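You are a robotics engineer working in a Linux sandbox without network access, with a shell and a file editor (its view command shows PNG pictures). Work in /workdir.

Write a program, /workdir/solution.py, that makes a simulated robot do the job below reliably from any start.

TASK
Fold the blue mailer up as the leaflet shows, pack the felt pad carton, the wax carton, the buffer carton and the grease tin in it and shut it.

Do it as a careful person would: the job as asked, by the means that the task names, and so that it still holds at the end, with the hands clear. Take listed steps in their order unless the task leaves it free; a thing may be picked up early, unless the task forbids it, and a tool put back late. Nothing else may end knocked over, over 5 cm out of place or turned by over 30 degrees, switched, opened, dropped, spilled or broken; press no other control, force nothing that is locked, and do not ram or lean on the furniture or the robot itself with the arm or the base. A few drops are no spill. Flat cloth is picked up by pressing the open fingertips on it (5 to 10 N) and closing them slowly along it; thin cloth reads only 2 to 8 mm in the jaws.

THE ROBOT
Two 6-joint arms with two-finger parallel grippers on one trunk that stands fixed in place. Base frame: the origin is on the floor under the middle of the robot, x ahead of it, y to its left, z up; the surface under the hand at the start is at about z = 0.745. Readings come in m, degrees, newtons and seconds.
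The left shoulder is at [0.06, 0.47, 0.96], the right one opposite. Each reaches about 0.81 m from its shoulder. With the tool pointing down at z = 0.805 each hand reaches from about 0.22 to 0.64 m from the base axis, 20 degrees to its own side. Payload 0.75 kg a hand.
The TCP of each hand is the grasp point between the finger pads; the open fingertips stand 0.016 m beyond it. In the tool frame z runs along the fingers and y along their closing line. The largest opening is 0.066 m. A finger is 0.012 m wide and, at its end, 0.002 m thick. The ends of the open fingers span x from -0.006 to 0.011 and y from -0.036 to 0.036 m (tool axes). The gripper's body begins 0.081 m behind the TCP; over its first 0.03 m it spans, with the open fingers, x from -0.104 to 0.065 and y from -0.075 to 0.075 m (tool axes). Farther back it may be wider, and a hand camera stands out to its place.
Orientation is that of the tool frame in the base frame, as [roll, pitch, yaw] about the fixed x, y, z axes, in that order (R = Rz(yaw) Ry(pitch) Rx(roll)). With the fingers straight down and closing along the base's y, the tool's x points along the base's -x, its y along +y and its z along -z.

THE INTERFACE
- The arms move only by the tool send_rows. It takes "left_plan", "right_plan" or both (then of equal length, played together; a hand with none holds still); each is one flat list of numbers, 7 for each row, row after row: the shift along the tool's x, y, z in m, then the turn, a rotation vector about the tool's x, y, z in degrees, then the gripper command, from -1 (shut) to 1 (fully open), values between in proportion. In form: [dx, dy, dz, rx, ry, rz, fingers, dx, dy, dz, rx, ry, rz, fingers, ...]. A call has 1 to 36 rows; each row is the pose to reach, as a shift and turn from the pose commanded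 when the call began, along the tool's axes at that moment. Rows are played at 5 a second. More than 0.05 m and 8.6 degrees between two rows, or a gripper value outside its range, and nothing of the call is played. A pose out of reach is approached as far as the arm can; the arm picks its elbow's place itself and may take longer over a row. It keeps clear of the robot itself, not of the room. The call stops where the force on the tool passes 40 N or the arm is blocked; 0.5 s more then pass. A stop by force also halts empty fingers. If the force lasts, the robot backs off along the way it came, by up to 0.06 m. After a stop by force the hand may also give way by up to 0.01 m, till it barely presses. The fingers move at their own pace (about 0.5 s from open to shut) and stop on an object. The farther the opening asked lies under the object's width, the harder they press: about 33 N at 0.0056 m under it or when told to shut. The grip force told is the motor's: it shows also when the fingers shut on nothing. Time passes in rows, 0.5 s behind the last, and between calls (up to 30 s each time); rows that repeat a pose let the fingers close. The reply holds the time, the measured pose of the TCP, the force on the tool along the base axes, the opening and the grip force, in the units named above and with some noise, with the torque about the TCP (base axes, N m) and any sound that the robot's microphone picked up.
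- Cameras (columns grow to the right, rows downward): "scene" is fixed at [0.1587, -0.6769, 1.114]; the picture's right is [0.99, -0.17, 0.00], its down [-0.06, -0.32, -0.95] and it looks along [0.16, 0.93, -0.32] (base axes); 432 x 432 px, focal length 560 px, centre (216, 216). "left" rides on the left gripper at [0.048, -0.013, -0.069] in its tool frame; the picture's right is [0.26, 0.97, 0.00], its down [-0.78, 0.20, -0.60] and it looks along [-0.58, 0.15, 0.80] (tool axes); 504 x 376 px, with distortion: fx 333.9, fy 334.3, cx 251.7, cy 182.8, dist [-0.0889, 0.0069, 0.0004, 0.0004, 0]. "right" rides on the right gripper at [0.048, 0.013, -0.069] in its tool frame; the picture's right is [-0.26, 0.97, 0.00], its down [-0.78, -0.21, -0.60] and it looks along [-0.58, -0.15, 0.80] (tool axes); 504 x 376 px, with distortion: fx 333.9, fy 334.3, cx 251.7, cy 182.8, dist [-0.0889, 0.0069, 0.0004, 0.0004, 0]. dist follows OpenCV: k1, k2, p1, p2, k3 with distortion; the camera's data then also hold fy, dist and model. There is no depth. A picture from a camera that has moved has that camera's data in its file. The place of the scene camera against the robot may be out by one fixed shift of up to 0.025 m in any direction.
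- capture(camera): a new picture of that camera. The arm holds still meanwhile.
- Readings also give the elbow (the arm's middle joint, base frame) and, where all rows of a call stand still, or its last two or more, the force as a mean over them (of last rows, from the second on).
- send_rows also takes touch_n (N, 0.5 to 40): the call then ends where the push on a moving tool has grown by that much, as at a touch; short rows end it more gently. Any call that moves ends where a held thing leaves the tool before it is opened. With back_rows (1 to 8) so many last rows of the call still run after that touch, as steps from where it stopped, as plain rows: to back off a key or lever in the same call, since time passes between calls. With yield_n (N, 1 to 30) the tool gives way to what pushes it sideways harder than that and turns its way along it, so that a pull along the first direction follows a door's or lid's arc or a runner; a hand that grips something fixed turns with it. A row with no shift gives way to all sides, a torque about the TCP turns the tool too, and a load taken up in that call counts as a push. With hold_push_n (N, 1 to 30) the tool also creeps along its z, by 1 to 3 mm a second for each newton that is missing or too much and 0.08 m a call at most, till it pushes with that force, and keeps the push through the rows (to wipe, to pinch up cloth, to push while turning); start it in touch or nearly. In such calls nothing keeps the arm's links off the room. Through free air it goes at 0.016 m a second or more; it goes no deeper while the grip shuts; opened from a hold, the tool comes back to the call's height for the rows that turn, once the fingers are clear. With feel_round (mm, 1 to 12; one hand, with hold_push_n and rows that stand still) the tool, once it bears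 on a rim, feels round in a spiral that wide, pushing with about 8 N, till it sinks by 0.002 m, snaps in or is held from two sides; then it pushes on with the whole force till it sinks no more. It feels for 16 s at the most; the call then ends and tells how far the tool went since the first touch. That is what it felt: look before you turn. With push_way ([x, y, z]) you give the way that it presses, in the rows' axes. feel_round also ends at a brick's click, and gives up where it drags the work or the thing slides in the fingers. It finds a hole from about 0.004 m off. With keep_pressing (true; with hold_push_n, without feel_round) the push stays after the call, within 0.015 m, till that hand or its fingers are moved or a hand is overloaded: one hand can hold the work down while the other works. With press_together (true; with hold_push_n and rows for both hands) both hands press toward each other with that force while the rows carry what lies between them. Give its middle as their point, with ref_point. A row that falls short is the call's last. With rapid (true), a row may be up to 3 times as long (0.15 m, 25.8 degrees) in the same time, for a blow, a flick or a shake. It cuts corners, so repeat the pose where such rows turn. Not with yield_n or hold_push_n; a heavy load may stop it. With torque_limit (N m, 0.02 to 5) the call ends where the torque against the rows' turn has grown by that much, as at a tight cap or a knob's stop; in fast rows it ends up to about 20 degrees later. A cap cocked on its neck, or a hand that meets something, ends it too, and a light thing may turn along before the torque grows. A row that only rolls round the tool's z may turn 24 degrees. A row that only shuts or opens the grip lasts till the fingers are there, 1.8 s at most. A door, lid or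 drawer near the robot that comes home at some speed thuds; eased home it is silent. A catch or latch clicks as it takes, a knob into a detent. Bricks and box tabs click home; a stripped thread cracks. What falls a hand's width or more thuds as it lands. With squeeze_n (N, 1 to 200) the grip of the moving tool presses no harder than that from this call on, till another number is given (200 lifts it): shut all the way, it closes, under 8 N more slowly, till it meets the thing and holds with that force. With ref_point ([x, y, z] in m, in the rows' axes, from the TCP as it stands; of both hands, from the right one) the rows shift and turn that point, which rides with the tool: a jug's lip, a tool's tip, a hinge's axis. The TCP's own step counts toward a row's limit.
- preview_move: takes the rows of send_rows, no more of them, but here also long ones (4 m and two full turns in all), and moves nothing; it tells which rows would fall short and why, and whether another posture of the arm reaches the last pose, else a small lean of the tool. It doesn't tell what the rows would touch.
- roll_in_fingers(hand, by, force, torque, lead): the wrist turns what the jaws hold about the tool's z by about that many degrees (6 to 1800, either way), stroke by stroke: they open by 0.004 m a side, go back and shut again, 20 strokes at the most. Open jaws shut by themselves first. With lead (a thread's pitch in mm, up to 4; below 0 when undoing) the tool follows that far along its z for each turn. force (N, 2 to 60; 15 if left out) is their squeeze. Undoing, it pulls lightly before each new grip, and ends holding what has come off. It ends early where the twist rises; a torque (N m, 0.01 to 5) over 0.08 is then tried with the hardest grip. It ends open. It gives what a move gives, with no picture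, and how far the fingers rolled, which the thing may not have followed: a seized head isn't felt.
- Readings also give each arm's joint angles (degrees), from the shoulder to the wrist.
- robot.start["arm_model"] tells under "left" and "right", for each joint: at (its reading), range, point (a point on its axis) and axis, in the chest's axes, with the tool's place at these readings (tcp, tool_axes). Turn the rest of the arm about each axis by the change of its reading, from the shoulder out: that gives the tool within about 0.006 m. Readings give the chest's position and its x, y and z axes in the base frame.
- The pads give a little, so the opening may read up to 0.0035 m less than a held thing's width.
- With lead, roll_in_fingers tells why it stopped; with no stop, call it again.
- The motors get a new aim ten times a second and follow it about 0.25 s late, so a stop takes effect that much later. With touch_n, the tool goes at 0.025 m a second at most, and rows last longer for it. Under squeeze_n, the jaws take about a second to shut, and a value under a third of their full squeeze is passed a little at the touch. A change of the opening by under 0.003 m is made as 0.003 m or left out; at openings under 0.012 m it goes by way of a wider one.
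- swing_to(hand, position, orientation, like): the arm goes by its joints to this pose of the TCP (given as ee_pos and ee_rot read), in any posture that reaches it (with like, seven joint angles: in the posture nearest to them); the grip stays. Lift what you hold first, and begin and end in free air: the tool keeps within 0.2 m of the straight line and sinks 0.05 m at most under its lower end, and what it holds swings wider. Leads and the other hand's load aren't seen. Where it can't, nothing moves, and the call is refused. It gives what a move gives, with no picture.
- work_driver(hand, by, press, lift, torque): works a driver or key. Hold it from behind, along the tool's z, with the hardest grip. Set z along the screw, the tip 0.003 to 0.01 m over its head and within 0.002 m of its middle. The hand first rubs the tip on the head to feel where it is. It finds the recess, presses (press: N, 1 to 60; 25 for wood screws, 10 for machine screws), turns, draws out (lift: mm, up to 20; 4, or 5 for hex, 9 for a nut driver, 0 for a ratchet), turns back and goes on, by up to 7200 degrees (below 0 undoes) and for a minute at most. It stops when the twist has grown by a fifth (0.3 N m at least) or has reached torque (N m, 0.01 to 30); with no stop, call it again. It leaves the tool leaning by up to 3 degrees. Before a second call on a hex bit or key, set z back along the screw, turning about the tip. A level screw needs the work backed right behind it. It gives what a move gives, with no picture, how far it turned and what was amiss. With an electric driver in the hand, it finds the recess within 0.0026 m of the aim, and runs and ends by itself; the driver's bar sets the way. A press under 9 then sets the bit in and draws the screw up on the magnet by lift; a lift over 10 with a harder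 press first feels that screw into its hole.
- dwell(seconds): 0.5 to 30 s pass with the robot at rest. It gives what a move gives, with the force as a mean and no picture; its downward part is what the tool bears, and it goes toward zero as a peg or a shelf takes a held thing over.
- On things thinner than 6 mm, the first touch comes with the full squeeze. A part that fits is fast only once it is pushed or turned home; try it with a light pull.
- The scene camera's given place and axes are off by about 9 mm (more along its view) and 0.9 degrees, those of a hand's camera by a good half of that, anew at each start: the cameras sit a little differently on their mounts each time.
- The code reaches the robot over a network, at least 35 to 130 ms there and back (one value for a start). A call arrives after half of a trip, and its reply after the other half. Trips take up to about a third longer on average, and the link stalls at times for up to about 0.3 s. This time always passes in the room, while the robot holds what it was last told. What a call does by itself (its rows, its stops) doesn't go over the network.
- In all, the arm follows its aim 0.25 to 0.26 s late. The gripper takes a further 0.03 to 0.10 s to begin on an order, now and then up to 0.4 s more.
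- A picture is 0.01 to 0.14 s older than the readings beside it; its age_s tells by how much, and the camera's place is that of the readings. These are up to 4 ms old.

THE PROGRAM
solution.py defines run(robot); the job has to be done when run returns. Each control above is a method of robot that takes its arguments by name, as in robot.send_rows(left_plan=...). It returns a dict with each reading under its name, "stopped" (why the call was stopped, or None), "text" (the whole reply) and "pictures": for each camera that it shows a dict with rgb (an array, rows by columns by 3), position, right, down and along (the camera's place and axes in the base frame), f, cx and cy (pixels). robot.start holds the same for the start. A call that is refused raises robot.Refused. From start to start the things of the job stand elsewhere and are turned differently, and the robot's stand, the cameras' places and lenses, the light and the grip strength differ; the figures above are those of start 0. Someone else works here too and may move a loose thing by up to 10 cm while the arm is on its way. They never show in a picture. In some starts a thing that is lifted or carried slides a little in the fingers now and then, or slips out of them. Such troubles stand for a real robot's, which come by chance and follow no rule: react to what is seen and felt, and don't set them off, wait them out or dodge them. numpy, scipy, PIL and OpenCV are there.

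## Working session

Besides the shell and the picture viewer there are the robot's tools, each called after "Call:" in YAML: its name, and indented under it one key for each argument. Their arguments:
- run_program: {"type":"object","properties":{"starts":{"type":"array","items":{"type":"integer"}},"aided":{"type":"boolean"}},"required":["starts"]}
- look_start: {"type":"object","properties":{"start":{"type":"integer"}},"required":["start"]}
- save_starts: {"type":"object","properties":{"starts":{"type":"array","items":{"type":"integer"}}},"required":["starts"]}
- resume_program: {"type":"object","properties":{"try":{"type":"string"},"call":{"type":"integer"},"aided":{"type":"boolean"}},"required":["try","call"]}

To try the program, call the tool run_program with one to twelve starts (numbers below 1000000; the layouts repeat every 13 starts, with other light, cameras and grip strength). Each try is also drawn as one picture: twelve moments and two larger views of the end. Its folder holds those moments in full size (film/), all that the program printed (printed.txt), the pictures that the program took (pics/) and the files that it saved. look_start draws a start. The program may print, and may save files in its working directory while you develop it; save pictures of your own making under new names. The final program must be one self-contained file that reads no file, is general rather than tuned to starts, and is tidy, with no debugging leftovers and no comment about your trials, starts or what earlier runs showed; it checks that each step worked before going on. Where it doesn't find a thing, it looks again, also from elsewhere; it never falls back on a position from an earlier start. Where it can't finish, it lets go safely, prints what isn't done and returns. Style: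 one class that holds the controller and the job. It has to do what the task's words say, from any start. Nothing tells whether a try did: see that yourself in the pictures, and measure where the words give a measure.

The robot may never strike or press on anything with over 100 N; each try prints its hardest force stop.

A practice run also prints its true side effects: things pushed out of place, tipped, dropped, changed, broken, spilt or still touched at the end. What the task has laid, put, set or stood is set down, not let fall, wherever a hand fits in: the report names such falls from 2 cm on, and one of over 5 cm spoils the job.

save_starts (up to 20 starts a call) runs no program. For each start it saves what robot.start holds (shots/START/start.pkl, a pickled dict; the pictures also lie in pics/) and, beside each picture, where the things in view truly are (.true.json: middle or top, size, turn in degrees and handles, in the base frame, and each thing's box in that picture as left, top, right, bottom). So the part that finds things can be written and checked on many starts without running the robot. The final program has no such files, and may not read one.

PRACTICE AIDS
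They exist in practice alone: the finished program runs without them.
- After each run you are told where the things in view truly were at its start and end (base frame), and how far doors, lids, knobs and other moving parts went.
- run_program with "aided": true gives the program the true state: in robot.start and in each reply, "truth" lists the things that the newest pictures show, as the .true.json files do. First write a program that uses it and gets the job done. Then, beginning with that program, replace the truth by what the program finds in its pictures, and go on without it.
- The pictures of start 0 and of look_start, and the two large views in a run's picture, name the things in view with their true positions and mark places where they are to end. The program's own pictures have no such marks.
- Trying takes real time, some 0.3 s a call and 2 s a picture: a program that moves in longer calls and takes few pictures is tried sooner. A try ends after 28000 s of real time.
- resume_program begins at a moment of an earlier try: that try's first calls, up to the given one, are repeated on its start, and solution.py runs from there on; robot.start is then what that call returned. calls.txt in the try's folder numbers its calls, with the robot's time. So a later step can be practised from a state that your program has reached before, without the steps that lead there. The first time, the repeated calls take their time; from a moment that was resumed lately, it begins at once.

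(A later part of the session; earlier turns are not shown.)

```bash
cd /workdir && cat s/30_motion.py; cat s/20_geometry.py | head -150
```

```text
    # ---- moving the arms ----

    @staticmethod
    def other(hand):
        return HANDS[hand == "left"]

    def heed(self, reply):
        """Keeps the robot's reply to a move, and notes a click that was heard."""
        self.last = reply
        self.clicked |= "click" in reply["text"]

    def read_pose(self, hand):
        return (np.array(self.last[f"{hand}_ee_pos"]) * 1000,
                Rotation.from_euler("xyz", self.last[f"{hand}_ee_rot"], degrees=True).as_matrix())

    def read_joints(self, hand):
        """The joint readings, taken from the tool's pose, which is told more finely."""
        return self.solve(hand, *self.read_pose(hand), np.delete(self.last[f"{hand}_joint angles"], 2))

    def fingertip(self, hand, finger=0):
        """Where the end of a finger (-1, 1), or the middle between both, now is in the mailer's frame."""
        position, axes = self.pose_of(hand, self.read_joints(hand))
        return self.to_mailer(position + axes @ [2, finger * self.last[f"{hand}_width"] * 500, 16])

    def aim(self, hand, joints, force):
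        """The pose to command so that the soft joints come to these readings while the tool pushes so."""
        position, axes, origins, frames = self.links(hand, joints)
        sign = -SIDE[hand]
        pivots = [frame[:, k] * s for frame, k, s in zip(frames, (2, 1, 1, 0, 1, 0), (sign, 1, 1, sign, 1, sign))]
        masses = ((0.79, origins[1] + frames[1] @ [20, 0, 230]), (0.32, origins[2] + frames[2] @ [105, 0, 0]),
                  (0.41, origins[2] + frames[2] @ [250, 0, 0]), (0.115, origins[3] + frames[4] @ [46, 0, 10]),
                  (0.6, position + axes @ [-25, 0, -95]))
        weight = [sum(np.cross(centre - origins[j], [0, 0, -9.81 * mass]) @ pivots[j]
                      for mass, centre in masses[max(j - 1, 0):]) for j in range(6)]
        load = (np.cross(pivots, position - np.array(origins)) @ force) / STIFFNESS
        return self.links(hand, joints - SAG * weight + FRICTION * self.slack[hand] + load + self.bias[hand])[:2]

    def play(self, hand, rows, rest=1, **how):
        """Sends rows of joint readings, opening and force to one arm; a stop on the way raises RuntimeError."""
        rows = rows + rows[-1:] * rest
        while rows:
            origin, frame = previous = self.sent[hand]
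            plan, batch, turned = [], [], np.zeros(3)
            while rows and len(plan) < 36 and np.linalg.norm(turned) < 85:
                joints, opening, force = rows[0]
                self.slack[hand] = np.clip(self.slack[hand] + (joints - self.joints[hand]) / 0.15, -1, 1)
                self.joints[hand], self.opening[hand], self.force[hand] = rows[0]
                position, axes = self.aim(hand, joints, force)
                turn = Rotation.from_matrix(previous[1].T @ axes).as_rotvec(degrees=True)
                share = 1 / max(1, np.linalg.norm(position - previous[0]) / 48, np.linalg.norm(turn) / 7.6)
                previous = (previous[0] + share * (position - previous[0]),
                            previous[1] @ Rotation.from_rotvec(share * turn, degrees=True).as_matrix())
                turned = Rotation.from_matrix(frame.T @ previous[1]).as_rotvec(degrees=True)
                plan.append([*(frame.T @ (previous[0] - origin) / 1000), *turned, opening / 33 - 1])
                batch.append(rows[0])
                rows = rows[int(share == 1):]
            self.heed(self.robot.send_rows(**{f"{hand}_plan": np.ravel(plan).tolist()}, **how))
            self.sent[hand] = previous
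            stopped = self.last["stopped"] or ("out of reach" if "out of reach" in self.last["text"] else None)
            if stopped:
                aims = {each: (self.joints[each], self.opening[each], self.force[each]) for each in HANDS}
                for each in HANDS:
                    self.anchor(each)
                if "left the tool" not in stopped or self.carried:
                    raise RuntimeError(f"the {hand} arm was stopped: {stopped}")
                self.play(self.other(hand), [aims[self.other(hand)]], 0)
                rows = batch[int(re.search(r"row (\d+)", stopped)[1]) - 1:] + rows

    def anchor(self, hand):
        """Commands a hand to stay where it is, without a push: after a stop its command is not known."""
        try:
            self.swing(hand, self.read_joints(hand))
        except self.robot.Refused:
            self.sent[hand] = self.read_pose(hand)

    def swing(self, hand, joints):
        """Takes an arm by its joints to these readings."""
        self.joints[hand], self.force[hand], self.slack[hand] = joints, np.zeros(3), np.zeros(6)
        position, axes = self.sent[hand] = self.aim(hand, self.joints[hand], self.force[hand])
        self.heed(self.robot.swing_to(
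            hand=hand, position=(position / 1000).tolist(), like=np.insert(self.joints[hand], 2, 0).tolist(),
            orientation=Rotation.from_matrix(axes).as_euler("xyz", degrees=True).tolist()))

    def grip(self, hand, opening, rest=2, squeeze=200):
        """Moves the fingers only."""
        self.play(hand, [(self.joints[hand], opening, self.force[hand])], rest, squeeze_n=squeeze)

    def rows_along(self, hand, targets, pace):
        """The rows that take the TCP along straight lines through (position, axes, opening, force); None if it cannot go so."""
        rows, joints = [], self.joints[hand]
        start = (*self.pose_of(hand, self.joints[hand]), self.opening[hand], self.force[hand])
        for target in targets:
            turn = Rotation.from_matrix(start[1].T @ target[1]).as_rotvec()
            count = 1 + int(max(np.linalg.norm(target[0] - start[0]) / pace, np.degrees(np.linalg.norm(turn)) / 6))
            for share in np.arange(1, count + 1) / count:
                position, _, opening, force = (a + share * (b - a) for a, b in zip(start[:4], target))
                axes = start[1] @ Rotation.from_rotvec(share * turn).as_matrix()
                joints = self.joints_for(hand, position, axes, joints)
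                rows.append((joints, opening, force))
            start = target
        joints = np.array([self.joints[hand]] + [row[0] for row in rows])
        inside = (joints[1:] > JOINT_RANGE[0] - 2) & (joints[1:] < JOINT_RANGE[1] + 2)
        return rows if inside.all() and np.abs(np.diff(joints, axis=0)).max() < 60 else None

    def follow(self, hand, targets, pace=12, rest=1):
        """Moves the TCP along straight lines, at pace mm a row."""
        rows = self.rows_along(hand, targets, pace)
        if not rows:
            raise RuntimeError(f"the {hand} arm cannot follow its way")
        self.play(hand, rows, rest)

    def nudge(self, hand, by=(0, 0, 0), opening=None, force=None, **how):
        """Shifts the hand along the mailer's axes, and changes its opening or its push."""
        position, axes = self.pose_of(hand, self.joints[hand])
        turn = self.about(2, self.place[2])
        self.follow(hand, [(position + turn @ by, axes, self.opening[hand] if opening is None else opening,
                            self.force[hand] if force is None else turn @ force)], **how)

    def settle(self, hand):
        """Trims the aim of a hand in free air till it stands where it should."""
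        for _ in range(4):
            wanted, found = self.joints[hand], self.read_joints(hand)
            if np.linalg.norm(self.pose_of(hand, wanted)[0] - self.pose_of(hand, found)[0]) < 0.8:
                break
            error = np.where(np.abs(wanted - found) > 0.06, wanted - found, 0)
            self.bias[hand] += 0.7 * error * (np.abs(self.slack[hand]) > 0.5)
            self.slack[hand] = np.where(error != 0, np.sign(error), self.slack[hand])
            self.play(hand, [(wanted, self.opening[hand], self.force[hand])])

    # ---- geometry ----

    @staticmethod
    def about(axis, angle):
        """Rotation matrices about the x, y or z axis (0, 1, 2)."""
        angle = np.radians(angle)
        i, j = (axis + 1) % 3, (axis + 2) % 3
        turn = np.zeros(np.shape(angle) + (3, 3))
        turn[..., axis, axis] = 1
        turn[..., i, i] = turn[..., j, j] = np.cos(angle)
        turn[..., j, i], turn[..., i, j] = np.sin(angle), -np.sin(angle)
        return turn

    def lean(self, toward, tilt, roll):
        """A tool whose fingers lean from straight down toward a heading; at roll 0 its camera leads."""
        return self.about(2, toward) @ self.about(1, -np.asarray(tilt)) @ self.about(2, roll) * [1, -1, -1]

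    def links(self, hand, joints):
        """The TCP, the tool's axes, and the origin and frame of each joint."""
        q = np.moveaxis(joints, -1, 0)
        sign = -SIDE[hand]
        frames = [self.about(2, sign * q[0])]
        for axis, angle in ((1, q[1]), (1, q[2] - 90), (0, sign * q[3]), (1, q[4]), (0, sign * q[5])):
            frames.append(frames[-1] @ self.about(axis, angle))
        elbow = SHOULDER[hand] + frames[1] @ [59.55, 0, 300]
        wrist = elbow + frames[2] @ [300, 0, 0]
        origins = [SHOULDER[hand], SHOULDER[hand], elbow, wrist, wrist, wrist]
        return wrist + frames[5] @ [200, 0, 0], frames[5] @ self.about(1, 90), origins, frames

    def stance(self, hand):
        """The turn and shift by which an arm as a whole stands off its nominal place."""
        turn = self.about(0, self.stand[hand][3]) @ self.about(1, self.stand[hand][4])
        return turn, SHOULDER[hand] - turn @ SHOULDER[hand] + self.stand[hand][:3]

    def pose_of(self, hand, joints):
        """Where the tool truly is when the joints read so."""
        turn, shift = self.stance(hand)
        position, axes = self.links(hand, joints + self.offset[hand])[:2]
        return position @ turn.T + shift, turn @ axes

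    def joints_for(self, hand, position, axes, near):
        """The joint readings at which the tool truly has this pose."""
        turn, shift = self.stance(hand)
        return self.solve(hand, (position - shift) @ turn, turn.T @ axes, near) - self.offset[hand]

    def solve(self, hand, position, axes, near):
        """The joint angles for a tool pose; NaN where it is out of reach.

        Of the wrist's two postures, that nearer to the joints given is taken; with near = 1 or -1, that bent so.
        """
        wrist = position - 200 * axes[..., 2] - SHOULDER[hand]
        x, y, z = np.moveaxis(wrist, -1, 0)
        span, upper = np.linalg.norm(wrist, axis=-1), np.hypot(59.55, 300)
        span = np.where(span < upper + 299, span, np.nan)
        waist, rise = np.degrees(np.arctan2(y, x)), np.degrees(np.arctan2(z, np.hypot(x, y)))
        lift = np.degrees(np.arccos(np.clip((upper ** 2 + span ** 2 - 300 ** 2) / (2 * upper * span), -1, 1)))
        drop = np.degrees(np.arccos(np.clip((300 ** 2 + span ** 2 - upper ** 2) / (600 * span), -1, 1)))
        shoulder = np.degrees(np.arctan2(300, 59.55)) - rise - lift
        rest = self.about(1, rise - drop) @ self.about(2, -waist) @ axes @ self.about(1, -90)
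        forearm, pitch, roll = np.degrees([np.arctan2(rest[..., 1, 0], -rest[..., 2, 0]),
                                           np.arccos(np.clip(rest[..., 0, 0], -1, 1)),
                                           np.arctan2(rest[..., 0, 1], rest[..., 0, 2])])
        sign = -SIDE[hand]
        down, up = (np.stack([sign * waist, shoulder, drop - rise - shoulder + 90, sign * a, b, sign * c], -1)
                    for a, b, c in ((forearm, pitch, roll), (forearm % 360 - 180, -pitch, roll % 360 - 180)))
        if np.ndim(near) == 0:
            return down if near > 0 else up
        return np.where((np.abs(down - near).sum(-1) < np.abs(up - near).sum(-1))[..., None], down, up)

    def to_base(self, points, place=None):
        """Points of the mailer's frame in the robot's base frame."""
        x, y, heading = self.place if place is None else place
        return np.asarray(points, float) @ self.about(2, heading).T + [x, y, TABLE]

    def to_mailer(self, points):
        return (np.asarray(points, float) - [*self.place[:2], TABLE]) @ self.about(2, self.place[2])

    def fold(self, angles):
        """For each panel, the turn and shift that take it from the flat blank to its folded place."""
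        frames = {"base": (np.eye(3), np.zeros(3))}
        for name, (parent, hinge, (du, dv), _) in list(PANELS.items())[1:]:
            own = self.about(0, dv * angles[name]) if dv else self.about(1, -du * angles[name])
            hinge = np.array([*hinge, CARD / 2])
            turn, shift = frames[parent]
            frames[name] = (turn @ own, turn @ (hinge - own @ hinge) + shift)
        return frames

    def underside(self, name, u, v, angles):
        """The folded place of a point on a panel's underside, and the way in which a push there folds it."""
        turn, shift = self.fold({**self.angles, **angles})[name]
        return turn @ [u, v, 0] + shift, turn[:, 2]

    @staticmethod
    def fill(outline):
        """Points along a panel's outline and over its middle plane."""
        outline = np.array(outline, "f")
        (u0, v0), (u1, v1) = outline.min(0), outline.max(0)
        points = [(u, v) for u in np.arange(u0 + 6, u1, 12) for v in np.arange(v0 + 6, v1, 12)
                  if cv2.pointPolygonTest(outline, (float(u), float(v)), False) > 0]
        for a, b in zip(outline, np.roll(outline, 1, 0)):
            points += list(np.linspace(a, b, int(np.linalg.norm(a - b) / 6) + 1, endpoint=False))
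        return np.c_[points, np.full(len(points), CARD / 2)]

    @staticmethod
    def hand_distance(x, y, z, opening):
        """How far points of the tool frame lie from the fingers and from the rest of the gripper."""
        back = 16 - z
        taper = np.clip(back, 0, 60)
        across = np.abs(y) - np.float32(opening / 2)
        fingers = np.maximum(np.maximum(-back, back - 97), np.maximum(
            0.93 * (np.abs(x - 2) - 6 - 0.367 * taper),
            np.maximum(0.91 * (across - 2 - 0.45 * taper), 0.1 * taper - across)))
        body = np.inf
        for low, high in HAND_BOXES:
            (cx, cy, cz), (hx, hy, hz) = (low + high) / 2, (high - low) / 2
            body = np.minimum(body, np.maximum(np.maximum(np.abs(x - cx) - hx, np.abs(y - cy) - hy),
                                               np.abs(z - cz) - hz))
        return fingers, body

    def hand_surface(self):
        """Points on the gripper's body, and on one finger of the shut gripper, in the tool frame."""
        body = np.vstack([np.stack(np.meshgrid(*[np.linspace(a, b, int((b - a) / 22) + 2) for a, b in box.T]),
                                   -1).reshape(-1, 3) for box in HAND_BOXES])
        finger = [(2 + x * (6 + 0.367 * min(back, 60)), y * (2 + 0.45 * min(back, 60)), 16 - back)
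                  for back in range(0, 97, 12) for x in (-1, 0, 1) for y in (0, 1)]
        return body, np.array(finger)

    def hand_cloud(self, hand, joints, opening):
        """Points, in the base frame, on a hand and its forearm."""
        position, axes = self.pose_of(hand, joints)
        body, finger = self.hand_points
        finger = finger + [0, opening / 2, 0]
        elbow, wrist = self.links(hand, joints)[2][2:4]
        forearm = np.linspace(elbow, wrist, 8)[:, None] + 30 * np.vstack([np.eye(3), -np.eye(3)])
        return np.vstack([np.vstack([body * [1, SIDE[hand], 1], finger, finger * [1, -1, 1]]) @ axes.T + position, *forearm])

    def surroundings(self, hand, angles=None, touch=()):
        """Points, in the base frame, on all that a hand has to keep clear of, and on what it may touch.

        With touch None the hand drags things along, and only the other hand counts.
        """
        other = HANDS[hand == "left"]
        clouds = {**self.obstacles, other: self.hand_cloud(other, self.read_joints(other), self.opening[other])}
        if touch is None:
            return clouds[other], np.zeros((0, 3))
        for name, (turn, shift) in self.fold({**self.angles, **(angles or {})}).items():
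            points = self.panel_points[name] @ turn.T + shift
            clouds[name] = self.to_base(points[points[:, 2] > 2 * CARD])
        return (np.vstack([points for name, points in clouds.items() if name not in touch]),
                np.vstack([np.zeros((0, 3))] + [clouds[name] for name in touch if name in clouds]))
```

```bash
cd /workdir && python3 dev/tp.py 135_start101 1220 1260 slr 3 1.0; sed -n 1,5p runs/135_start101/calls.txt; cat dev/ld.py dev/tr.py; cat dev/mk2.sh dev/j.sh
```

```text
7
1 0.2 s capture
2 0.3 s capture
3 1.0 s capture
4 5.0 s send_rows
5 8.7 s send_rows
import sys,pickle,glob,runpy,numpy as np
sys.path.insert(0,'/workdir/dev'); np.set_printoptions(suppress=True,precision=1,linewidth=200)
def load(run=None,t=1e9,start=6,cls='Loose'):
    src=''.join(open(f).read() for f in sorted(glob.glob('/workdir/s/[0-8]*.py')))+open('/workdir/dev/devx.py').read()+'\nSTATES={}\n'
    G={'__name__':'sol'}; exec(compile(src,'sol','exec'),G)
    argv=sys.argv; sys.argv=argv[:1]; import dry2; s=G[cls](dry2.Fake(start)); sys.argv=argv
    if run:
        S=pickle.load(open(f'/workdir/runs/{run}/states.pkl','rb')); s.__dict__.update(S[max(k for k in S if k<=t+.06)])
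        hn=getattr(s,'holdname',None); s.hold=hn and (getattr(s,hn[0]),*hn[1:])
    s.log=[]; s.loud=True
    return s,G
import sys; sys.path.insert(0,'/workdir/dev')
from ld import *
def trav(run,t0,t1,h='left',n=4,verbose=True):
    S=pickle.load(open(f'runs/{run}/states.pkl','rb'))
    for k in range(n):
        s,G=load(run,t0); s.random=np.random.default_rng(k)
        R=[]
        def play(hand,rows,rest=1,**kw):
            for r in rows: R.append(r[0]); s.joints[hand]=r[0]
        def swing(hand,q): R.append(q); s.joints[hand]=q
        s.play=play; s.swing=swing
        st=S[max(x for x in S if x<=t1+.06)]; q=st['joints'][h]; op=st['opening'][h]
        G['MailerPacker'].travel(s,h,(None,None,op,None,q)); R=np.array(R)
        f,b,_=s.room(h,R,66,s.surroundings(h)); print(np.minimum(f,b).round().astype(int))
        if verbose: print(s.to_mailer(s.pose_of(h,R)[0])[::4].round().astype(int).tolist())
def calls(run,t0,t1,h='left'):
    S=pickle.load(open(f'runs/{run}/states.pkl','rb')); s,G=load(run,t0)
    for t in sorted(S):
        if t0<=t<t1: st=S[t]; print(t,st['joints'][h].round(),s.to_mailer(s.pose_of(h,st['joints'][h])[0]).round())
#!/bin/bash
# mk2.sh experiment.py [RUN CALL]... -> solution.py (dev build, with the controller states of those moments inlined), then dry run
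cd /workdir; cat s/[0-8]*.py dev/devx.py "$1" > solution.py; shift
python3 - "$@" <<'P' >> solution.py
import sys,glob,pickle,base64,zlib,os
ST={}; a=sys.argv[1:]
for run,c in zip(a[::2],a[1::2]):
    d=glob.glob(f'/workdir/runs/{run}')[0]; L=[l.split() for l in open(d+'/calls.txt') if l.split()[0].isdigit()]
    if c[0]=='t': c=[l[0] for l in L if float(l[1])<=float(c[1:])+.06][-1]
    c=[l[0] for l in L if int(l[0])<=int(c) and l[-1]=='send_rows'][-1]; t=[float(l[1]) for l in L if l[0]==c][0]
    S=pickle.load(open(d+'/states.pkl','rb')); k=max(x for x in S if x<=t+.06); ST[t]=base64.b64encode(zlib.compress(pickle.dumps(S[k]))).decode(); print('state',k,run,'call',c,file=sys.stderr)
print(f'STATES={ST!r}')
P
ulimit -v 5000000; python3 -u dev/dry2.py ${START:-4} $1 2>/tmp/err || grep -v "^ *[~^]*$" /tmp/err | tail -${TB:-3}
#!/bin/bash
# j.sh LAST [RUN [CALL]] : job build up to step LAST; PRE = python lines run before the job; NODRY skips the dry run
cd /workdir; (sed "s/    s.job(None,LAST)/    ${PRE:-pass}; s.job(${FIRST:-None},$1)/" dev/ej.py) > /tmp/ej.py; dev/mk2.sh /tmp/ej.py "${@:2}" > /tmp/o.txt; tail -${N:-1} /tmp/o.txt | cut -c1-190
```

View /tmp/a.png

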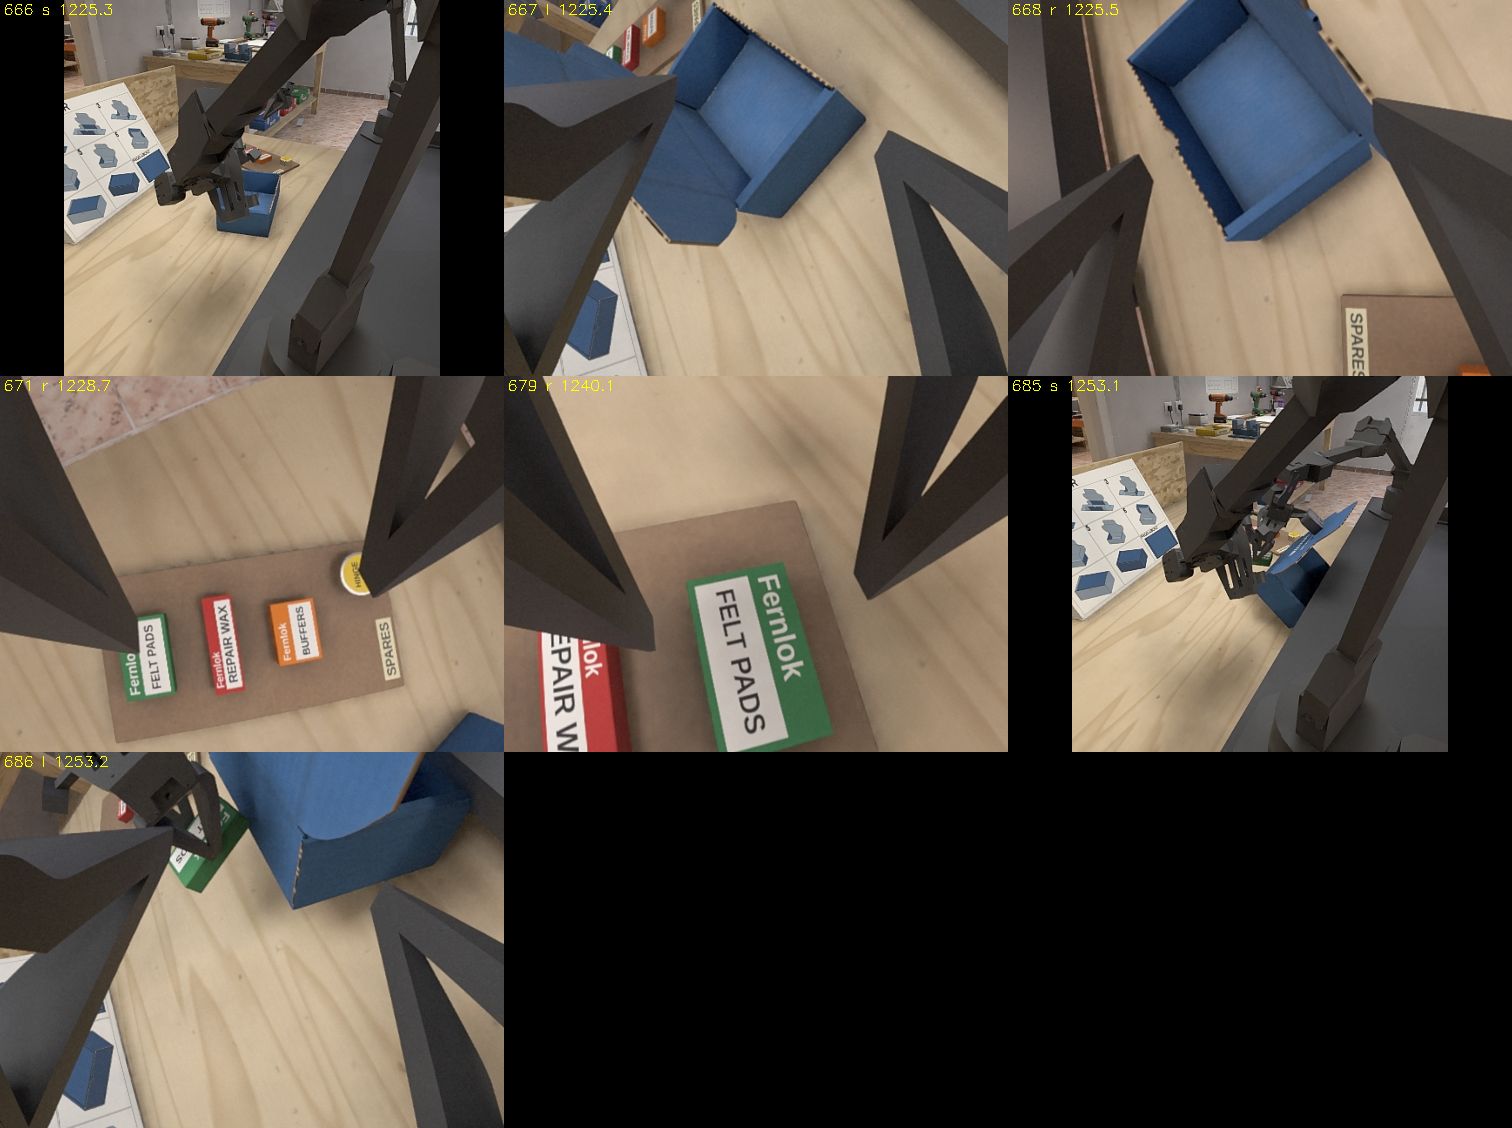

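```bash
cd /workdir && sed -n 150,200p s/20_geometry.py; cat s/45_vision.py | sed -n 1,400p | grep -n "def " ; ls runs | grep ^134; cat dev/ej.py; cat dev/devx.py | head -120
```

```text
                np.vstack([np.zeros((0, 3))] + [clouds[name] for name in touch if name in clouds]))

    def room(self, hand, joints, opening, clouds, press=0.0):
        """For arm postures: the gap round the fingers, round the rest, and from fingers to what they may touch.

        A hand that is to press down is aimed lower than it gets, and that aim has to clear the robot's platform too.
        """
        (position, axes), origins = self.pose_of(hand, joints), self.links(hand, joints)[2]
        axes = axes * [1, SIDE[hand], 1]
        corners = axes @ self.hand_points[0].T + position[:, :, None]
        body = np.minimum(corners[:, 2] - TABLE - CARD,
                          np.maximum(corners[:, 0] - PLATFORM[0], corners[:, 2] - 2.5 * press - PLATFORM[1])).min(1)
        body = np.minimum(body, np.maximum(position[:, 0] - PLATFORM[0], position[:, 2] - PLATFORM[1]) - 25)
        body = np.minimum(body, np.linalg.norm((position - SHOULDER[hand])[:, :2], axis=1) - 170)
        body = np.minimum(body, np.linalg.norm(corners[:, :2] - SHOULDER[hand][:2, None], axis=1).min(1) - SHOULDER_RADIUS)
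        forearm = origins[3] + np.array([0, 0.2, 0.4, 0.6])[:, None, None] * (origins[2] - origins[3])
        body = np.minimum(body, cKDTree(np.vstack(clouds)).query(forearm)[0].min(0) - 45)
        gaps = []
        for points in clouds:
            points = points[cKDTree(position - 100 * axes[..., 2]).query(points, distance_upper_bound=170)[0] < 170]
            local = [points.astype("f") @ axes[..., k].T.astype("f") - (position * axes[..., k]).sum(1).astype("f")
                     for k in range(3)]
            near, rest = (gap.min(0, initial=99) - CARD / 2 for gap in self.hand_distance(*local, opening))
            gaps.append(near)
            body = np.minimum(body, rest)
        return gaps[0], body, gaps[1]

3:    def view(self, camera, data=None):
18:    def grow(mask, by):
24:    def largest(mask, share=1.0):
30:    def find_balance(self, camera, rgb):
40:    def camera_pose(self, view):
49:    def rays(self, view, mask, most=None):
56:    def land(self, view, rays, height):
62:    def sort_pixels(self, view):
68:    def sample_mailer(self, view, flat=False):
81:    def mailer_faces(self, view, flat=False):
92:    def misfit(self, view, faces, solid=False):
113:    def mailer_misfit(self, views, flat=False):
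117:    def fit(knobs, residuals, scales):
134:    def discord(residuals, cap=5):
138:    def camera_knobs(self, camera):
145:    def place_knobs(self, place, spread=50):
148:    def find_blank(self, views):
160:    def observe(self, views, hinges=()):
168:        def residuals():
171:        def trial(name, angle):
175:        def discord_at(spot, pictures):
179:        def search(pictures, strides):
204:    def lookouts(self, hand, point, distances, toward=0, spread=180, slants=(0, 45)):
215:    def look_from(self, hand, stage):
221:    def calibrate(self, count):
226:        def take(camera):
262:    def park(self, hand, distance=340, panel="base"):
269:    def survey(self, *hinges):
134_start105
134_start106
134_start107
134_start108
134_start109
134_start110
134_start61
134_start77
def exp(s):
    if s.fake:
        s.seek_blank=lambda:s.at(360,341,26); s.calibrate=lambda n:s.bearings.append((s.place.copy(),[])) or True; s.table_end=-400
        if 'board' not in s.things: s.mark('board',np.array([453,-15,-11.]),*BOARD)
        def sg(n):
            b=s.things['board']
            for (k,g),(u,v) in zip(GOODS.items(),((-98,0),(-30,0),(36,0),(106,42))):
                if k in n: s.mark(k,np.r_[s.to_base([u,v,0],b)[:2],b[2]+90],*g[:2],27)
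            s.mark('board',b,*BOARD)
        s.survey_goods=sg
        pe=s.pry_ear
        def pry(h,e,p): pe(h,e,p); s.angles[f'{h} {e} ear']=12
        s.pry_ear=pry; ck=s.click_side
        def cl(h): ck(h); s.clicked=True
        s.click_side=cl
        def li(n):
            for k in n: s.mark(k,np.r_[s.to_base([*SLOTS[k],0])[:2],s.place[2]],*GOODS[k][:2],21)
            return []
        s.look_inside=li
    s.job(None,LAST)

import pickle,time,sys,copy,base64,zlib
KEEP=('firmness','stand','locked','offset','mount','balance','things','holder','home','spots','table_end','step','holdname','eye','bias','slack','force','opening','sent','joints','place','angles','obstacles','clicked')
ABBR={'front wall':'fw','back wall':'bw','lid':'lid','flap':'flap','base':'base'}
for sd in HANDS:
    for k,v in {'back ear':'be','front ear':'fe','wing':'w','outer wall':'ow','wall top':'wt','inner wall':'iw'}.items(): ABBR[sd+' '+k]=sd[0]+v
FULL={v:k for k,v in ABBR.items()}
def tname(n): return 'base' if n=='blue mailer' else n[12:].replace('lid wing','wing').replace('tuck ','') if n.startswith('blue mailer') else None
CEN={'base':(0,0),'back wall':(94.1,0),'front wall':(-93.9,0),'lid':(186.5,0),'flap':(275.5,0)}
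for sd,sg in SIDE.items():
    for k,v in {'back ear':(92.6,127.6),'front ear':(-92.6,127.6),'wing':(187,116.3),'outer wall':(0,135.9),'wall top':(0,171.7),'inner wall':(0,207.1)}.items(): CEN[sd+' '+k]=(v[0],sg*v[1])
class Dev(MailerPacker):
    def __init__(s,robot):
        t0=robot.start['time_s']; STATE=globals().get('STATE') or (STATES and (next(iter(STATES.values())) if type(robot).__name__=='Fake' else STATES[min(STATES,key=lambda t:abs(t-t0))]))
        if STATE: pics=robot.start.get('pictures'); robot.start['pictures']={h:'x' for h in HANDS}
        super().__init__(robot)
        if STATE: robot.start['pictures']=pics
        s.caps=[]; s.seen={}; s.fake=type(robot).__name__=='Fake'; np.set_printoptions(suppress=True,linewidth=200)
        s.states={}; s.trace=False; s.obs=[]
        if s.fake: robot.owner=s
        s.step=-2
        if STATE:
            s.__dict__.update(pickle.loads(zlib.decompress(base64.b64decode(STATE)))); hn=getattr(s,'holdname',None); s.hold=hn and (getattr(s,hn[0]),*hn[1:]); s.keep()
        if STATE and s.fake:
            robot.q={h:s.joints[h] for h in HANDS}; robot.c={h:[s.sent[h][0]/1000,s.sent[h][1]] for h in HANDS}; robot.g={h:s.opening[h]/33-1 for h in HANDS}; s.last=robot.rep()
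    def truth(s):
        T={tname(t['name']):t for t in s.last.get('truth') or []}
        s.tru={**getattr(s,'tru',{}),**{k:t['now'] for k,t in T.items() if k in PANELS and 'now' in t}}
        return {k:t['now'] for k,t in T.items() if k in PANELS and 'now' in t},(np.array([T['base']['centre'][0]*1000,T['base']['centre'][1]*1000,T['base']['yaw']+90]) if 'base' in T else None)
    def view(s,c,data=None):
        if data=='x': return {'pose':None}
        if data is not None: return super().view(c,data)
        r=s.robot.capture(camera=c); s.last={**s.last,'truth':r.get('truth')}; v=super().view(c,r['pictures'][c])
        v['truth']=s.truth(); v['t']=s.last['time_s']; s.keep()
        return v
    def observe(s,views,hinges=()):
        if s.fake: return 0.0
        rec=dict(views=[{**{k:x for k,x in v.items() if k!='rays'},'rgb':cv2.imencode('.png',v['rgb'].clip(0,255).astype(np.uint8))[1]} for v in views],hinges=hinges,place=s.place.copy(),angles=dict(s.angles),offset=copy.deepcopy(s.offset),stand=copy.deepcopy(s.stand),mount=copy.deepcopy(s.mount))
        ok=super().observe(views,hinges); A={}; P=None
        for v in views: A.update(v['truth'][0]); P=v['truth'][1] if v['truth'][1] is not None else P
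        rec.update(true=A,trueplace=P,outplace=s.place.copy(),out=dict(s.angles)); s.obs.append(rec); s.keep()
        print('@%.0f obs%d'%(s.last['time_s'],len(s.obs)-1),'%.2f'%s.discord(s.mailer_misfit(views)),'%.0f,%.0f,%.0f'%tuple(s.place),'' if P is None else 'e%.0f,%.0f,%.0f'%tuple(s.place-P),*['%s=%.0f'%(ABBR[k],a)+('(%.0f)'%A[k] if k in A and abs(A[k]-a)>2.5 else '' if k in A else '?') for k,a in s.angles.items() if k in hinges or abs(A.get(k,a)-a)>4 or abs(a-rec['angles'][k])>4])
        return ok
    def note_bearings(s,V):
        if s.fake: return
        print('@%.0f cal'%s.last['time_s'],*['%s%.0f'%(v['camera'][0]+('-' if v['joints'] is not None and v['joints'][4]<0 else ''),100*s.discord(s.mailer_misfit([v],True))) for v in V],*[s.stand[h].round(1) for h in HANDS])
    def note_gaps(s,g,n): s.G=([] if n==1 else s.G)+[g]
    def note_gap(s,i,n): s.gaps=[s.G[-n][i]]+([] if n==1 else s.gaps)
    def note_patch(s,n,b,p): print('@%.0f patch'%s.last['time_s'],n,b.round(),p.round())
    def is_unmoved(s,v,n): return True if s.fake else super().is_unmoved(v,n)
    def keep(s):
        s.holdname=s.hold and (s.hold[0].__name__,*s.hold[1:])
        s.states[s.last['time_s']]=copy.deepcopy({k:getattr(s,k) for k in KEEP if hasattr(s,k)})
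    def play(s,*a,**k):
        try: super().play(*a,**k)
        finally: s.keep()
    def follow(s,h,targets,pace=12,rest=1):
        if not s.trace or len(targets)<3: return super().follow(h,targets,pace,rest)
        for i in range(0,len(targets),s.trace):
            super().follow(h,targets[i:i+s.trace],pace,rest if i+s.trace>=len(targets) else 0); s.show(h,min(i+s.trace,len(targets)))
    def flatten(s,h,name,*a):
        s.trace=getattr(s,'wingtrace',0) if 'wing' in name else False; s.snap=not s.fake and 'wing' in name
        try: super().flatten(h,name,*a)
        finally: s.trace=False; s.snap=False
    def grip(s,h,*a,**k):
        if getattr(s,'snap',False): s.cap('scene','sweep'); s.cap(h,'sweep'); s.trace=False
        super().grip(h,*a,**k)
    def cal4(s):
        s.offset={'left':np.array([0.68,0.65,-0.65,-3.04,1.9,-1.74]),'right':np.array([2.5,1.68,-1.55,-7.36,0.78,-2.97])}
    def at(s,x,y,hd,**A): s.place=np.array([x,y,hd],float); s.angles.update({FULL[k]:v for k,v in A.items()})
    def rehome(s,dz=8):
        for h in HANDS:
            p,R=s.pose_of(h,s.read_joints(h)); q=s.joints_for(h,p+[0,0,dz],R,s.read_joints(h)); p,R=s.aim(h,q,np.zeros(3))
            s.opening[h]=min(66,s.last[h+'_width']*1000)
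            s.last=s.robot.swing_to(hand=h,position=(p/1000).tolist(),orientation=Rotation.from_matrix(R).as_euler('xyz',degrees=True).tolist(),like=np.insert(q,2,0).tolist()); s.sent[h]=(p,R); s.joints[h]=q
    def cap(s,c,tag=''):
        r=s.robot.capture(camera=c); s.caps.append(dict(cam=c,tag=tag,pic=r['pictures'][c],truth=r.get('truth'),read={k:v for k,v in s.last.items() if k not in('pictures','truth','arm_model')},place=s.place.copy(),angles=dict(s.angles))); s.last={**s.last,'truth':r.get('truth')}; s.keep(); return r
    def sync(s,pose=True):
        T={tname(t['name']):t for t in s.last.get('truth') or []}; T={k:t for k,t in T.items() if k in PANELS}
        for k,t in T.items():
            if 'now' in t: s.angles[k]=t['now']
        def known(k): return k=='base' or (k in T and known(PANELS[k][0]))
        F=s.fold(s.angles); K=[k for k in T if known(k) and (k=='base' or T[k]['centre'][2]<.80)]
        if len(K)<3 or not pose: return
        A=np.array([F[k][0]@[*CEN[k],1.5]+F[k][1] for k in K])[:,:2]; B=np.array([T[k]['centre'][:2] for k in K])*1000; a=A-A.mean(0); b=B-B.mean(0)
        hd=np.degrees(np.arctan2((a[:,0]*b[:,1]-a[:,1]*b[:,0]).sum(),(a*b).sum())); s.place=np.array([*(B.mean(0)-s.about(2,hd)[:2,:2]@A.mean(0)),hd])
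    def ang(s):
        o=''
        for t in s.last.get('truth') or []:
            k=tname(t['name'])
            if k=='base' and s.seen.get('M')!=(t['centre'],t['yaw'],t['tilt']): s.seen['M']=(t['centre'],t['yaw'],t['tilt']); o+=' M%d,%d,%g'%(t['centre'][0]*1000,t['centre'][1]*1000,t['yaw']+90)+(' t%g'%t['tilt'] if t['tilt'] else '')
            if k in ABBR and 'now' in t and abs(t['now']-s.seen.get(k,0))>1: s.seen[k]=t['now']; o+=' %s=%.0f'%(ABBR[k],t['now'])
        return o
    def show(s,h,tag=''):
        if s.fake: return
        e=(s.pose_of(h,s.read_joints(h))[0]-s.pose_of(h,s.joints[h])[0])@s.about(2,s.place[2]); f=lambda v:','.join('%.0f'%x for x in v)
        print(*(['@%.1f'%s.last['time_s']] if isinstance(tag,str) else []),tag,h[0],f(s.fingertip(h)),'e',f(e),'F',f(np.array(s.last.get(h+'_mean force',s.last[h+'_force']))@s.about(2,s.place[2])),'w%.1f'%(s.last[h+'_width']*1000),s.ang(),*[l for l in s.last['text'].split('\n') if 'sound' in l.lower() or 'click' in l or 'heard' in l])
    def choose(s,hand,stages,*a,**k):
        s.stg=stages; return super().choose(hand,stages,*a,**k)
    def worst(s,hand,stop,stage):
        other=HANDS[hand=='left']; C={**s.obstacles,other:s.hand_cloud(other,s.joints[other],s.opening[other])}
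        for n,(R,t) in s.fold({**s.angles,**(stage['angles'] or {})}).items():
            p=s.panel_points[n]@R.T+t; C[ABBR[n]]=s.to_base(p[p[:,2]>6])
        o=[]
        for n,p in C.items():
            if len(p):
                l=(p-stop[0])@stop[1]*[1,SIDE[hand],1]; f,b=s.hand_distance(*l.T,stop[2]); o+=[(b.min(),n+':b%s'%np.round(l[b.argmin()]).astype(int))]+([] if FULL.get(n,n) in stage['touch'] else [(f.min()+5,n+':f')])
        return ' '.join('%s %.0f'%(n,g) for g,n in sorted(o)[:2])
    def note(s,hand,way,gaps,cost):
        if not s.fake and (cost<8 or sys._getframe(3).f_code.co_name in('park','look_from')): return
        def d(R):
            R=s.about(2,-s.place[2])@R; az=np.degrees(np.arctan2(R[1,2],R[0,2])); t=np.degrees(np.arccos(min(1,-R[2,2]))); M=s.lean(az,t,0).T@R
            return '%.0f/%.0f/%.0f'%(az,t,-np.degrees(np.arctan2(M[1,0],M[0,0])))
        print(sys._getframe(3).f_code.co_name[:9],hand[0],'q5 %.0f'%way[0][4][4],'cost %.0f'%cost,'gap',*['%.0f'%min(g,40) for g in gaps],'|',*[d(way[i][1]) for i in sorted({0,len(way)//3,2*len(way)//3,len(way)-1})],*([s.worst(hand,way[np.argmin(gaps)],s.stg[np.argmin(gaps)])] if min(gaps)<10 else []))
    def pinch(s,h,a,b,sq=200):
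        if s.fake: return s.grip(h,0,3,sq)
        return super().pinch(h,a,b,sq)
    def survey_goods(s,n):
        if s.fake: return
        super().survey_goods(n); T={t['name'].replace('spares ',''):t for t in s.last.get('truth') or []}
```

```bash
cd /workdir && awk '/def observe/,0' s/45_vision.py; cat s/47_goods.py | awk '/def survey_goods/,0'
```

```text
    def observe(self, views, hinges=()):
        """Fits the mailer's place and angles to pictures, where the hinges named may be anywhere; returns the discord.

        An ear is easily hidden, so it is not looked for inside the mailer before it has been swept in.
        """
        place, angles, outcomes = self.place, self.angles, []
        hinges = [name for name in hinges if name not in self.locked]

        def residuals():
            return self.mailer_misfit(views)

        def trial(name, angle):
            self.angles[name] = angle
            return self.discord(residuals(), 10) + abs(angle - angles[name]) / 20000

        def discord_at(spot, pictures):
            self.place = spot
            return self.discord(self.mailer_misfit(pictures), 8)

        def search(pictures, strides):
            for stride in strides:
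                self.place = min(self.place + stride * SEARCH, key=lambda spot: discord_at(spot, pictures))

        areas = [{**view, "rays": [view["rays"][0][:0], *view["rays"][1:]]} for view in views]
        flat = {name: 0.0 for name in hinges if name.endswith(("wall top", "inner wall"))}
        for turn, guess in [(None, {})] + [(None, flat)] * bool(flat) + [(0, {}), (-30, {}), (30, {})]:
            self.place, self.angles = place + [0, 0, turn or 0], {**angles, **guess}
            if turn is not None:
                search(areas, (60, 25))
                self.fit(self.place_knobs(self.place, 100), lambda: self.mailer_misfit(areas), (40, 40, 25, 15, 8, 5))
                search(views, (8,))
            for name in hinges:
                lowest = -48.0 if self.angles[PANELS[name][0]] > 30 else 0.0
                highest = 46 if name.endswith("ear") and angles[name] < 46 else 121
                self.angles[name] = min([self.angles[name], *np.arange(lowest, highest, 6)], key=lambda angle: trial(name, angle))
            knobs = [(self.angles, name, angle, 5 if name in hinges else 0.2 + min(abs(angle), 20) / 10)
                     for name, angle in self.angles.items() if name != "base" and name not in self.locked]
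            self.fit(self.place_knobs(self.place) + knobs, residuals, (12, 8, 5, 3, 2, 1.5, 1.5))
            outcomes.append((self.discord(residuals()), self.place, self.angles))
            if outcomes[-1][0] < 0.16:
                break
        discord, self.place, self.angles = min(outcomes, key=lambda outcome: outcome[0])
        return discord

    def lookouts(self, hand, point, distances, toward=0, spread=180, slants=(0, 45)):
        """A stage whose poses show a point (x, y, and its height if any) clear of the fingers, seen toward a heading."""
        eye, lens = self.eye[hand]
        sight = lens @ [0, -0.2, 1] / np.hypot(0.2, 1)
        looks = self.turns @ sight
        slant = np.degrees(np.arccos(np.clip(-looks[:, 2], -1, 1)))
        aside = (np.degrees(np.arctan2(looks[:, 1], looks[:, 0])) - toward + 180) % 360 - 180
        turns = self.turns[(slant >= slants[0]) & (slant <= slants[1]) & (np.abs(aside) <= spread) & (self.turns[:, 2, 2] < -0.45)]
        points = np.vstack([turns @ ([2, 0, 16] - eye - distance * sight) for distance in distances])
        return self.stage(points + [*point, 0][:3], np.tile(turns, (len(distances), 1, 1)), OPEN, place=(0, 0, 0))

    def look_from(self, hand, stage):
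        """Takes a hand to one of a stage's poses, and a picture from there once the arm is at rest."""
        self.travel(hand, self.choose(hand, [stage])[0])
        self.play(hand, [(self.joints[hand], OPEN, np.zeros(3))], 1)
        return self.view(hand)

    def calibrate(self, count):
        """Finds how the arms and the cameras are off, from pictures of the flat blank; tells if all agree."""
        place = self.place = self.place.copy()
        views, earlier = [], [view for _, views in self.bearings for view in views]

        def take(camera):
            views.append({**self.sample_mailer(self.view(camera), True), "place": place})

        take("scene")
        for hand in HANDS:
            stage = self.lookouts(hand, self.to_base([20, -40 * (hand == "right"), 0])[:2], (220, 280, 350, 430), slants=(0, 55))
            joints = np.vstack([self.joints_for(hand, stage["position"], stage["axes"], wrist)
                                for wrist in ((1, -1) if earlier else (1,))])
            joints = joints[((joints > JOINT_RANGE[0] + 15) & (joints < JOINT_RANGE[1] - 15)).all(1)
                            & (np.abs(joints[:, 4]) > 20) & (np.abs(joints[:, 3]) < 125)]
            joints = self.random.permutation(joints)[:800]
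            joints = joints[np.minimum(*self.room(hand, joints, OPEN, self.surroundings(hand))[:2]) > 60]
            chosen = [view["joints"] for view in earlier if view["camera"] == hand] + [self.joints[hand]]
            for _ in range(count):
                apart = np.linalg.norm((joints[:, None] - chosen) * [2, 2, 2, 0.7, 1, 0.7], axis=-1).min(1)
                chosen.append(joints[apart.argmax()])
            chosen = chosen[-count:]
            while chosen:
                nearest = np.argmin([np.abs(each - self.joints[hand]).max() + 200 * (each[4] * self.joints[hand][4] < 0)
                                     for each in chosen])
                self.travel(hand, (None, None, OPEN, None, chosen.pop(nearest)), 3)
                take(hand)
                own = [view for view in earlier + views if view["camera"] == hand]
                self.fit(self.camera_knobs(hand), lambda: self.mailer_misfit(own, True), (40, 20, 10, 4))
            self.park(hand, 400)
            take("scene")
            knobs = [knob for spot, _ in [*self.bearings, (place, views)] for knob in self.place_knobs(spot)]
            knobs += [knob for camera in self.mount for knob in self.camera_knobs(camera)]
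            self.fit(knobs, lambda: self.mailer_misfit(earlier + views, True), (30, 15, 8, 4, 2, 1.5, 1, 1))
        self.place = place.copy()
        self.note_bearings(earlier + views)
        if max(self.discord(self.mailer_misfit([view], True)) for view in views) > 0.25:
            return False
        self.bearings.append((place, views))
        return True

    def park(self, hand, distance=340, panel="base"):
        """Takes a hand to its own side, out of the other's way, where its camera overlooks the mailer and a panel."""
        turn, shift = self.fold(self.angles)[panel]
        point = self.to_base(0.75 * (turn @ self.panel_points[panel].mean(0) + shift)) - [0, 0, TABLE]
        stage = self.lookouts(hand, point, (distance, distance + 40), -90 * SIDE[hand], 50, (30, 52))
        self.travel(hand, self.choose(hand, [stage])[0], 3)

    def survey(self, *hinges):
        """Finds how the mailer stands, with all cameras; looks again from farther off if it is not made out."""
        for distance, tolerated in ((340, 0.22), (400, 0.27), (460, 0.33)):
            free = [hand for hand in HANDS if hand != self.holder]
            for hand in free:
                self.park(hand, distance, *hinges[-1:])
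            views = [self.sample_mailer(self.view(camera)) for camera in ("scene", *free)]
            if self.observe(views, hinges) < tolerated:
                return
        raise RuntimeError("the mailer is not made out")
    def survey_goods(self, names):
        """Finds the board and these goods, looking round for them if they are not where they were."""
        known = [self.things["board"][:2]] if "board" in self.things else []
        missing = {"board", *names}
        for spot in known + [(450, -200), (560, -280), (500, -80), (350, -120), (380, -320), (620, -150)]:
            for _ in range(2):
                view = self.look_from("right", self.lookouts("right", spot, (330, 380), slants=(0, 25)))
                self.find_table_end(view)
                found = [place[:2] for name in GOODS if (place := self.find_goods(view, name, BOARD[2])) is not None]
                finds = [self.find_board(view, np.mean(spots, 0)) for spots in (found, [spot]) if spots]
                board = max(finds, key=lambda find: find[0])[1]
                if board is not None and "board" in missing and np.linalg.norm(board[:2] - spot) < 50:
                    self.mark("board", board, *BOARD)
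                    missing.remove("board")
                if "board" not in missing or (board is None and not found):
                    break
                spot = np.mean(found, 0) if board is None else board[:2]
            for name in sorted(missing) if "board" not in missing else ():
                place = self.find_goods(view, name, BOARD[2])
                place = place if place is None else self.find_goods(view, name, self.footing(place))
                if place is not None:
                    self.mark(name, place, *GOODS[name][:2], self.footing(place) + GOODS_HEIGHT)
                    missing.remove(name)
            if not missing:
                return
        raise RuntimeError(f"not found: {', '.join(sorted(missing))}")
```

```bash
cd /workdir && grep -n "felt pad\|carry\|lid=" runs/134_start105/trace.txt | head -20; sed -n 120,200p dev/devx.py; cat s/10_init.py
```

```text
133:== 12 felt pad carton packed @1066
137:carry r q5 60 cost 54 gap 34 9 40 22 16 8 8 8 16 16 | 51/15/-0 -0/15/0 -0/15/0 -0/15/0 liw:f 10 lwt:f 10
146:carry r q5 86 cost 27 gap 37 10 40 20 16 8 7 6 15 14 | -129/15/0 -0/15/0 -0/15/0 -0/15/0 felt pad carton:f 7 lid:b[ 80 -37 -51] 15
155:carry r q5 93 cost 47 gap 40 9 40 16 12 6 6 3 12 12 | -129/25/0 -0/25/0 -0/25/0 -0/25/0 wax carton:f 5 riw:f 10
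164:carry r q5 51 cost 22 gap 40 12 40 32 15 7 7 5 20 24 | 0/0/-22 0/0/-0 0/0/-0 0/0/-0 wax carton:f 7 riw:f 11
182:@1356 obs61 0.12 409,64,-21 e-0,-1,0 lid=1(-1) flap=82
185:@1386.1 flat r 61,-56,137 e -2,0,2 F -3,-9,5 w9.4  M409,66,-21 rw=172 lid=2 flap=83
186:@1396 obs62 0.07 410,68,-21 e1,2,0 lid=-1 rw=93?
194:@1454.2 flat l 65,62,139 e 3,6,4 F -10,4,4 w9.4  M411,67,-22 t1 lw=172 lid=0
195:@1465 obs66 0.10 412,65,-21 e1,-2,1 lid=0 lw=99(96)
201:@1509.3 home r -59,-14,68 e -0,-4,-3 F 0,2,15 w65.5  M401,67,-23 liw=97 lw=95 flap=89 lid=91
203:@1520 obs70 0.09 403,68,-22 e2,1,1 lid=90
209:@1545 obs72 0.07 401,67,-22  lid=91
        super().survey_goods(n); T={t['name'].replace('spares ',''):t for t in s.last.get('truth') or []}
        print('@%.0f board'%s.last['time_s'],s.things['board'].round(),'end %.0f'%s.table_end,*[k[:4]+str((s.things[k][:2]-np.array(T[k]['centre'][:2])*1000).round()) for k in ['board',*n] if k in T])
    def note_trouble(s):
        if not s.fake: [s.show(h,'trouble') for h in HANDS]; s.cap('scene'); print('   TROUBLE @%.1f'%s.last['time_s'],s.ang())
        import traceback
        print('   at',*['%s:%d'%(f.name,f.lineno) for f in traceback.extract_tb(sys.exc_info()[2])[1:] if f.name not in('<lambda>',)])
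        s.troubles=getattr(s,'troubles',0)+1
        if s.fake or getattr(s,'strict',False) or s.troubles>6: raise KeyboardInterrupt
    def job(s,first=None,last=99):
        first=s.step if first is None else first
        for i,st in enumerate(s.steps(),-2):
            if first<=i<=last:
                s.step=i; print('==',i,st[0],'@%.0f'%s.last['time_s']); s.see_to(*st)
import builtins
LINES=[]
def print(*a):
    LINES.append(' '.join(map(str,a)))
    if LOUD: builtins.print(*a)
LOUD=True
def run(robot):
    global LOUD
    s=Dev(robot); LOUD=s.fake
    try: exp(s); print('DONE @%.0f'%s.last['time_s'])
    except (RuntimeError,KeyboardInterrupt) as e:
        print('ERR',e); s.cap('scene'); print(s.ang())
        if s.fake: raise
    except Exception:
        import traceback; print(traceback.format_exc()[-600:])
        if s.fake: raise
    finally: open('trace.txt','w').write('\n'.join(LINES)+'\n'); builtins.print(LINES[-1][:80]); pickle.dump(s.obs,open('obs.pkl','wb')); pickle.dump(s.states,open('states.pkl','wb')); pickle.dump(s.caps,open('caps.pkl','wb')); pickle.dump([({}, {k:v for k,v in s.last.items() if k!='pictures'})],open('log.pkl','wb'))
def explain(s,hand,stage):
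    J=s.joints_for(hand,stage['position'],stage['axes'],1)
    for i,q in enumerate(J):
        R=s.about(2,-s.place[2])@stage['axes'][i]
        print('f',np.round(R[:,2],2),'cam',np.round(R[:,0],2),'q',np.round(q),s.worst(hand,(stage['position'][i],stage['axes'][i],stage['opening']),stage))
class Loose(Dev):
    """Plans only: hands jump to their targets."""
    def read_joints(s,h): return s.joints[h] if hasattr(s,'joints') and h in s.joints and hasattr(s,'log') else super().read_joints(h)
    def play(s,h,rows,rest=1,**k): s.joints[h],s.opening[h],s.force[h]=rows[-1]
    def follow(s,h,T,pace=12,rest=1,rapid=False):
        q=T[-1][4] if len(T[-1])>4 else s.joints_for(h,*T[-1][:2],s.joints[h])
        if np.isfinite(q).all(): s.joints[h]=q
        s.opening[h]=T[-1][2]
    def travel(s,h,t,rest=1): s.follow(h,[t])
    def note(s,hand,way,gaps,cost):
        if s.loud: super().note(hand,way,gaps,cost)
        s.log.append((sys._getframe(2).f_code.co_name if sys._getframe(2).f_code.co_name!='choose' else sys._getframe(3).f_code.co_name,cost,min(gaps)))
    def score(s,f,loud=False):
        s.log=[]; s.loud=loud
        try: f()
        except RuntimeError as e: s.log.append(('X',999,-99))
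        return ' '.join('%s:%.0f/%.0f'%(n[:4],c,g) for n,c,g in s.log if n!='park')
    def __init__(self, robot):
        self.robot = robot
        self.last = robot.start
        self.random = np.random.default_rng(0)
        self.offset = {hand: np.zeros(6) for hand in HANDS}
        self.stand = {hand: np.zeros(5) for hand in HANDS}
        self.bearings = []
        self.locked = set()
        self.mount = {camera: np.zeros(6) for camera in (*HANDS, "scene")}
        self.balance = {}
        self.bias = {hand: np.zeros(6) for hand in HANDS}
        self.slack = {hand: np.zeros(6) for hand in HANDS}
        self.force = {hand: np.zeros(3) for hand in HANDS}
        self.opening = {hand: OPEN for hand in HANDS}
        self.firmness = {hand: 1.0 for hand in HANDS}
        self.sent = {hand: self.read_pose(hand) for hand in HANDS}
        self.joints = {hand: self.read_joints(hand) for hand in HANDS}
        self.place = np.zeros(3)
        self.angles = dict.fromkeys(PANELS, 0.0)
        self.obstacles = {}
        self.carried = None
        self.clicked = False
        self.holder = self.hold = self.home = self.spots = None
        self.table_end = np.inf
        self.things = {}
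        self.eye = {hand: self.view(hand, robot.start["pictures"][hand])["pose"] for hand in HANDS}
        self.outlines = {name: np.array(panel[3], float) for name, panel in PANELS.items()}
        self.panel_points = {name: self.fill(panel[3]) for name, panel in PANELS.items()}
        self.hand_points = self.hand_surface()
        leans = [(x, y) for x in range(-80, 81, 10) for y in range(-80, 81, 10) if np.hypot(x, y) <= 81]
        self.turns = np.array([self.lean(np.degrees(np.arctan2(y, x)), np.hypot(x, y), 0)
                               @ self.about(2, np.degrees(np.arctan2(y, x)) + spin)
                               for x, y in leans for spin in range(0, 360, 15)])
```

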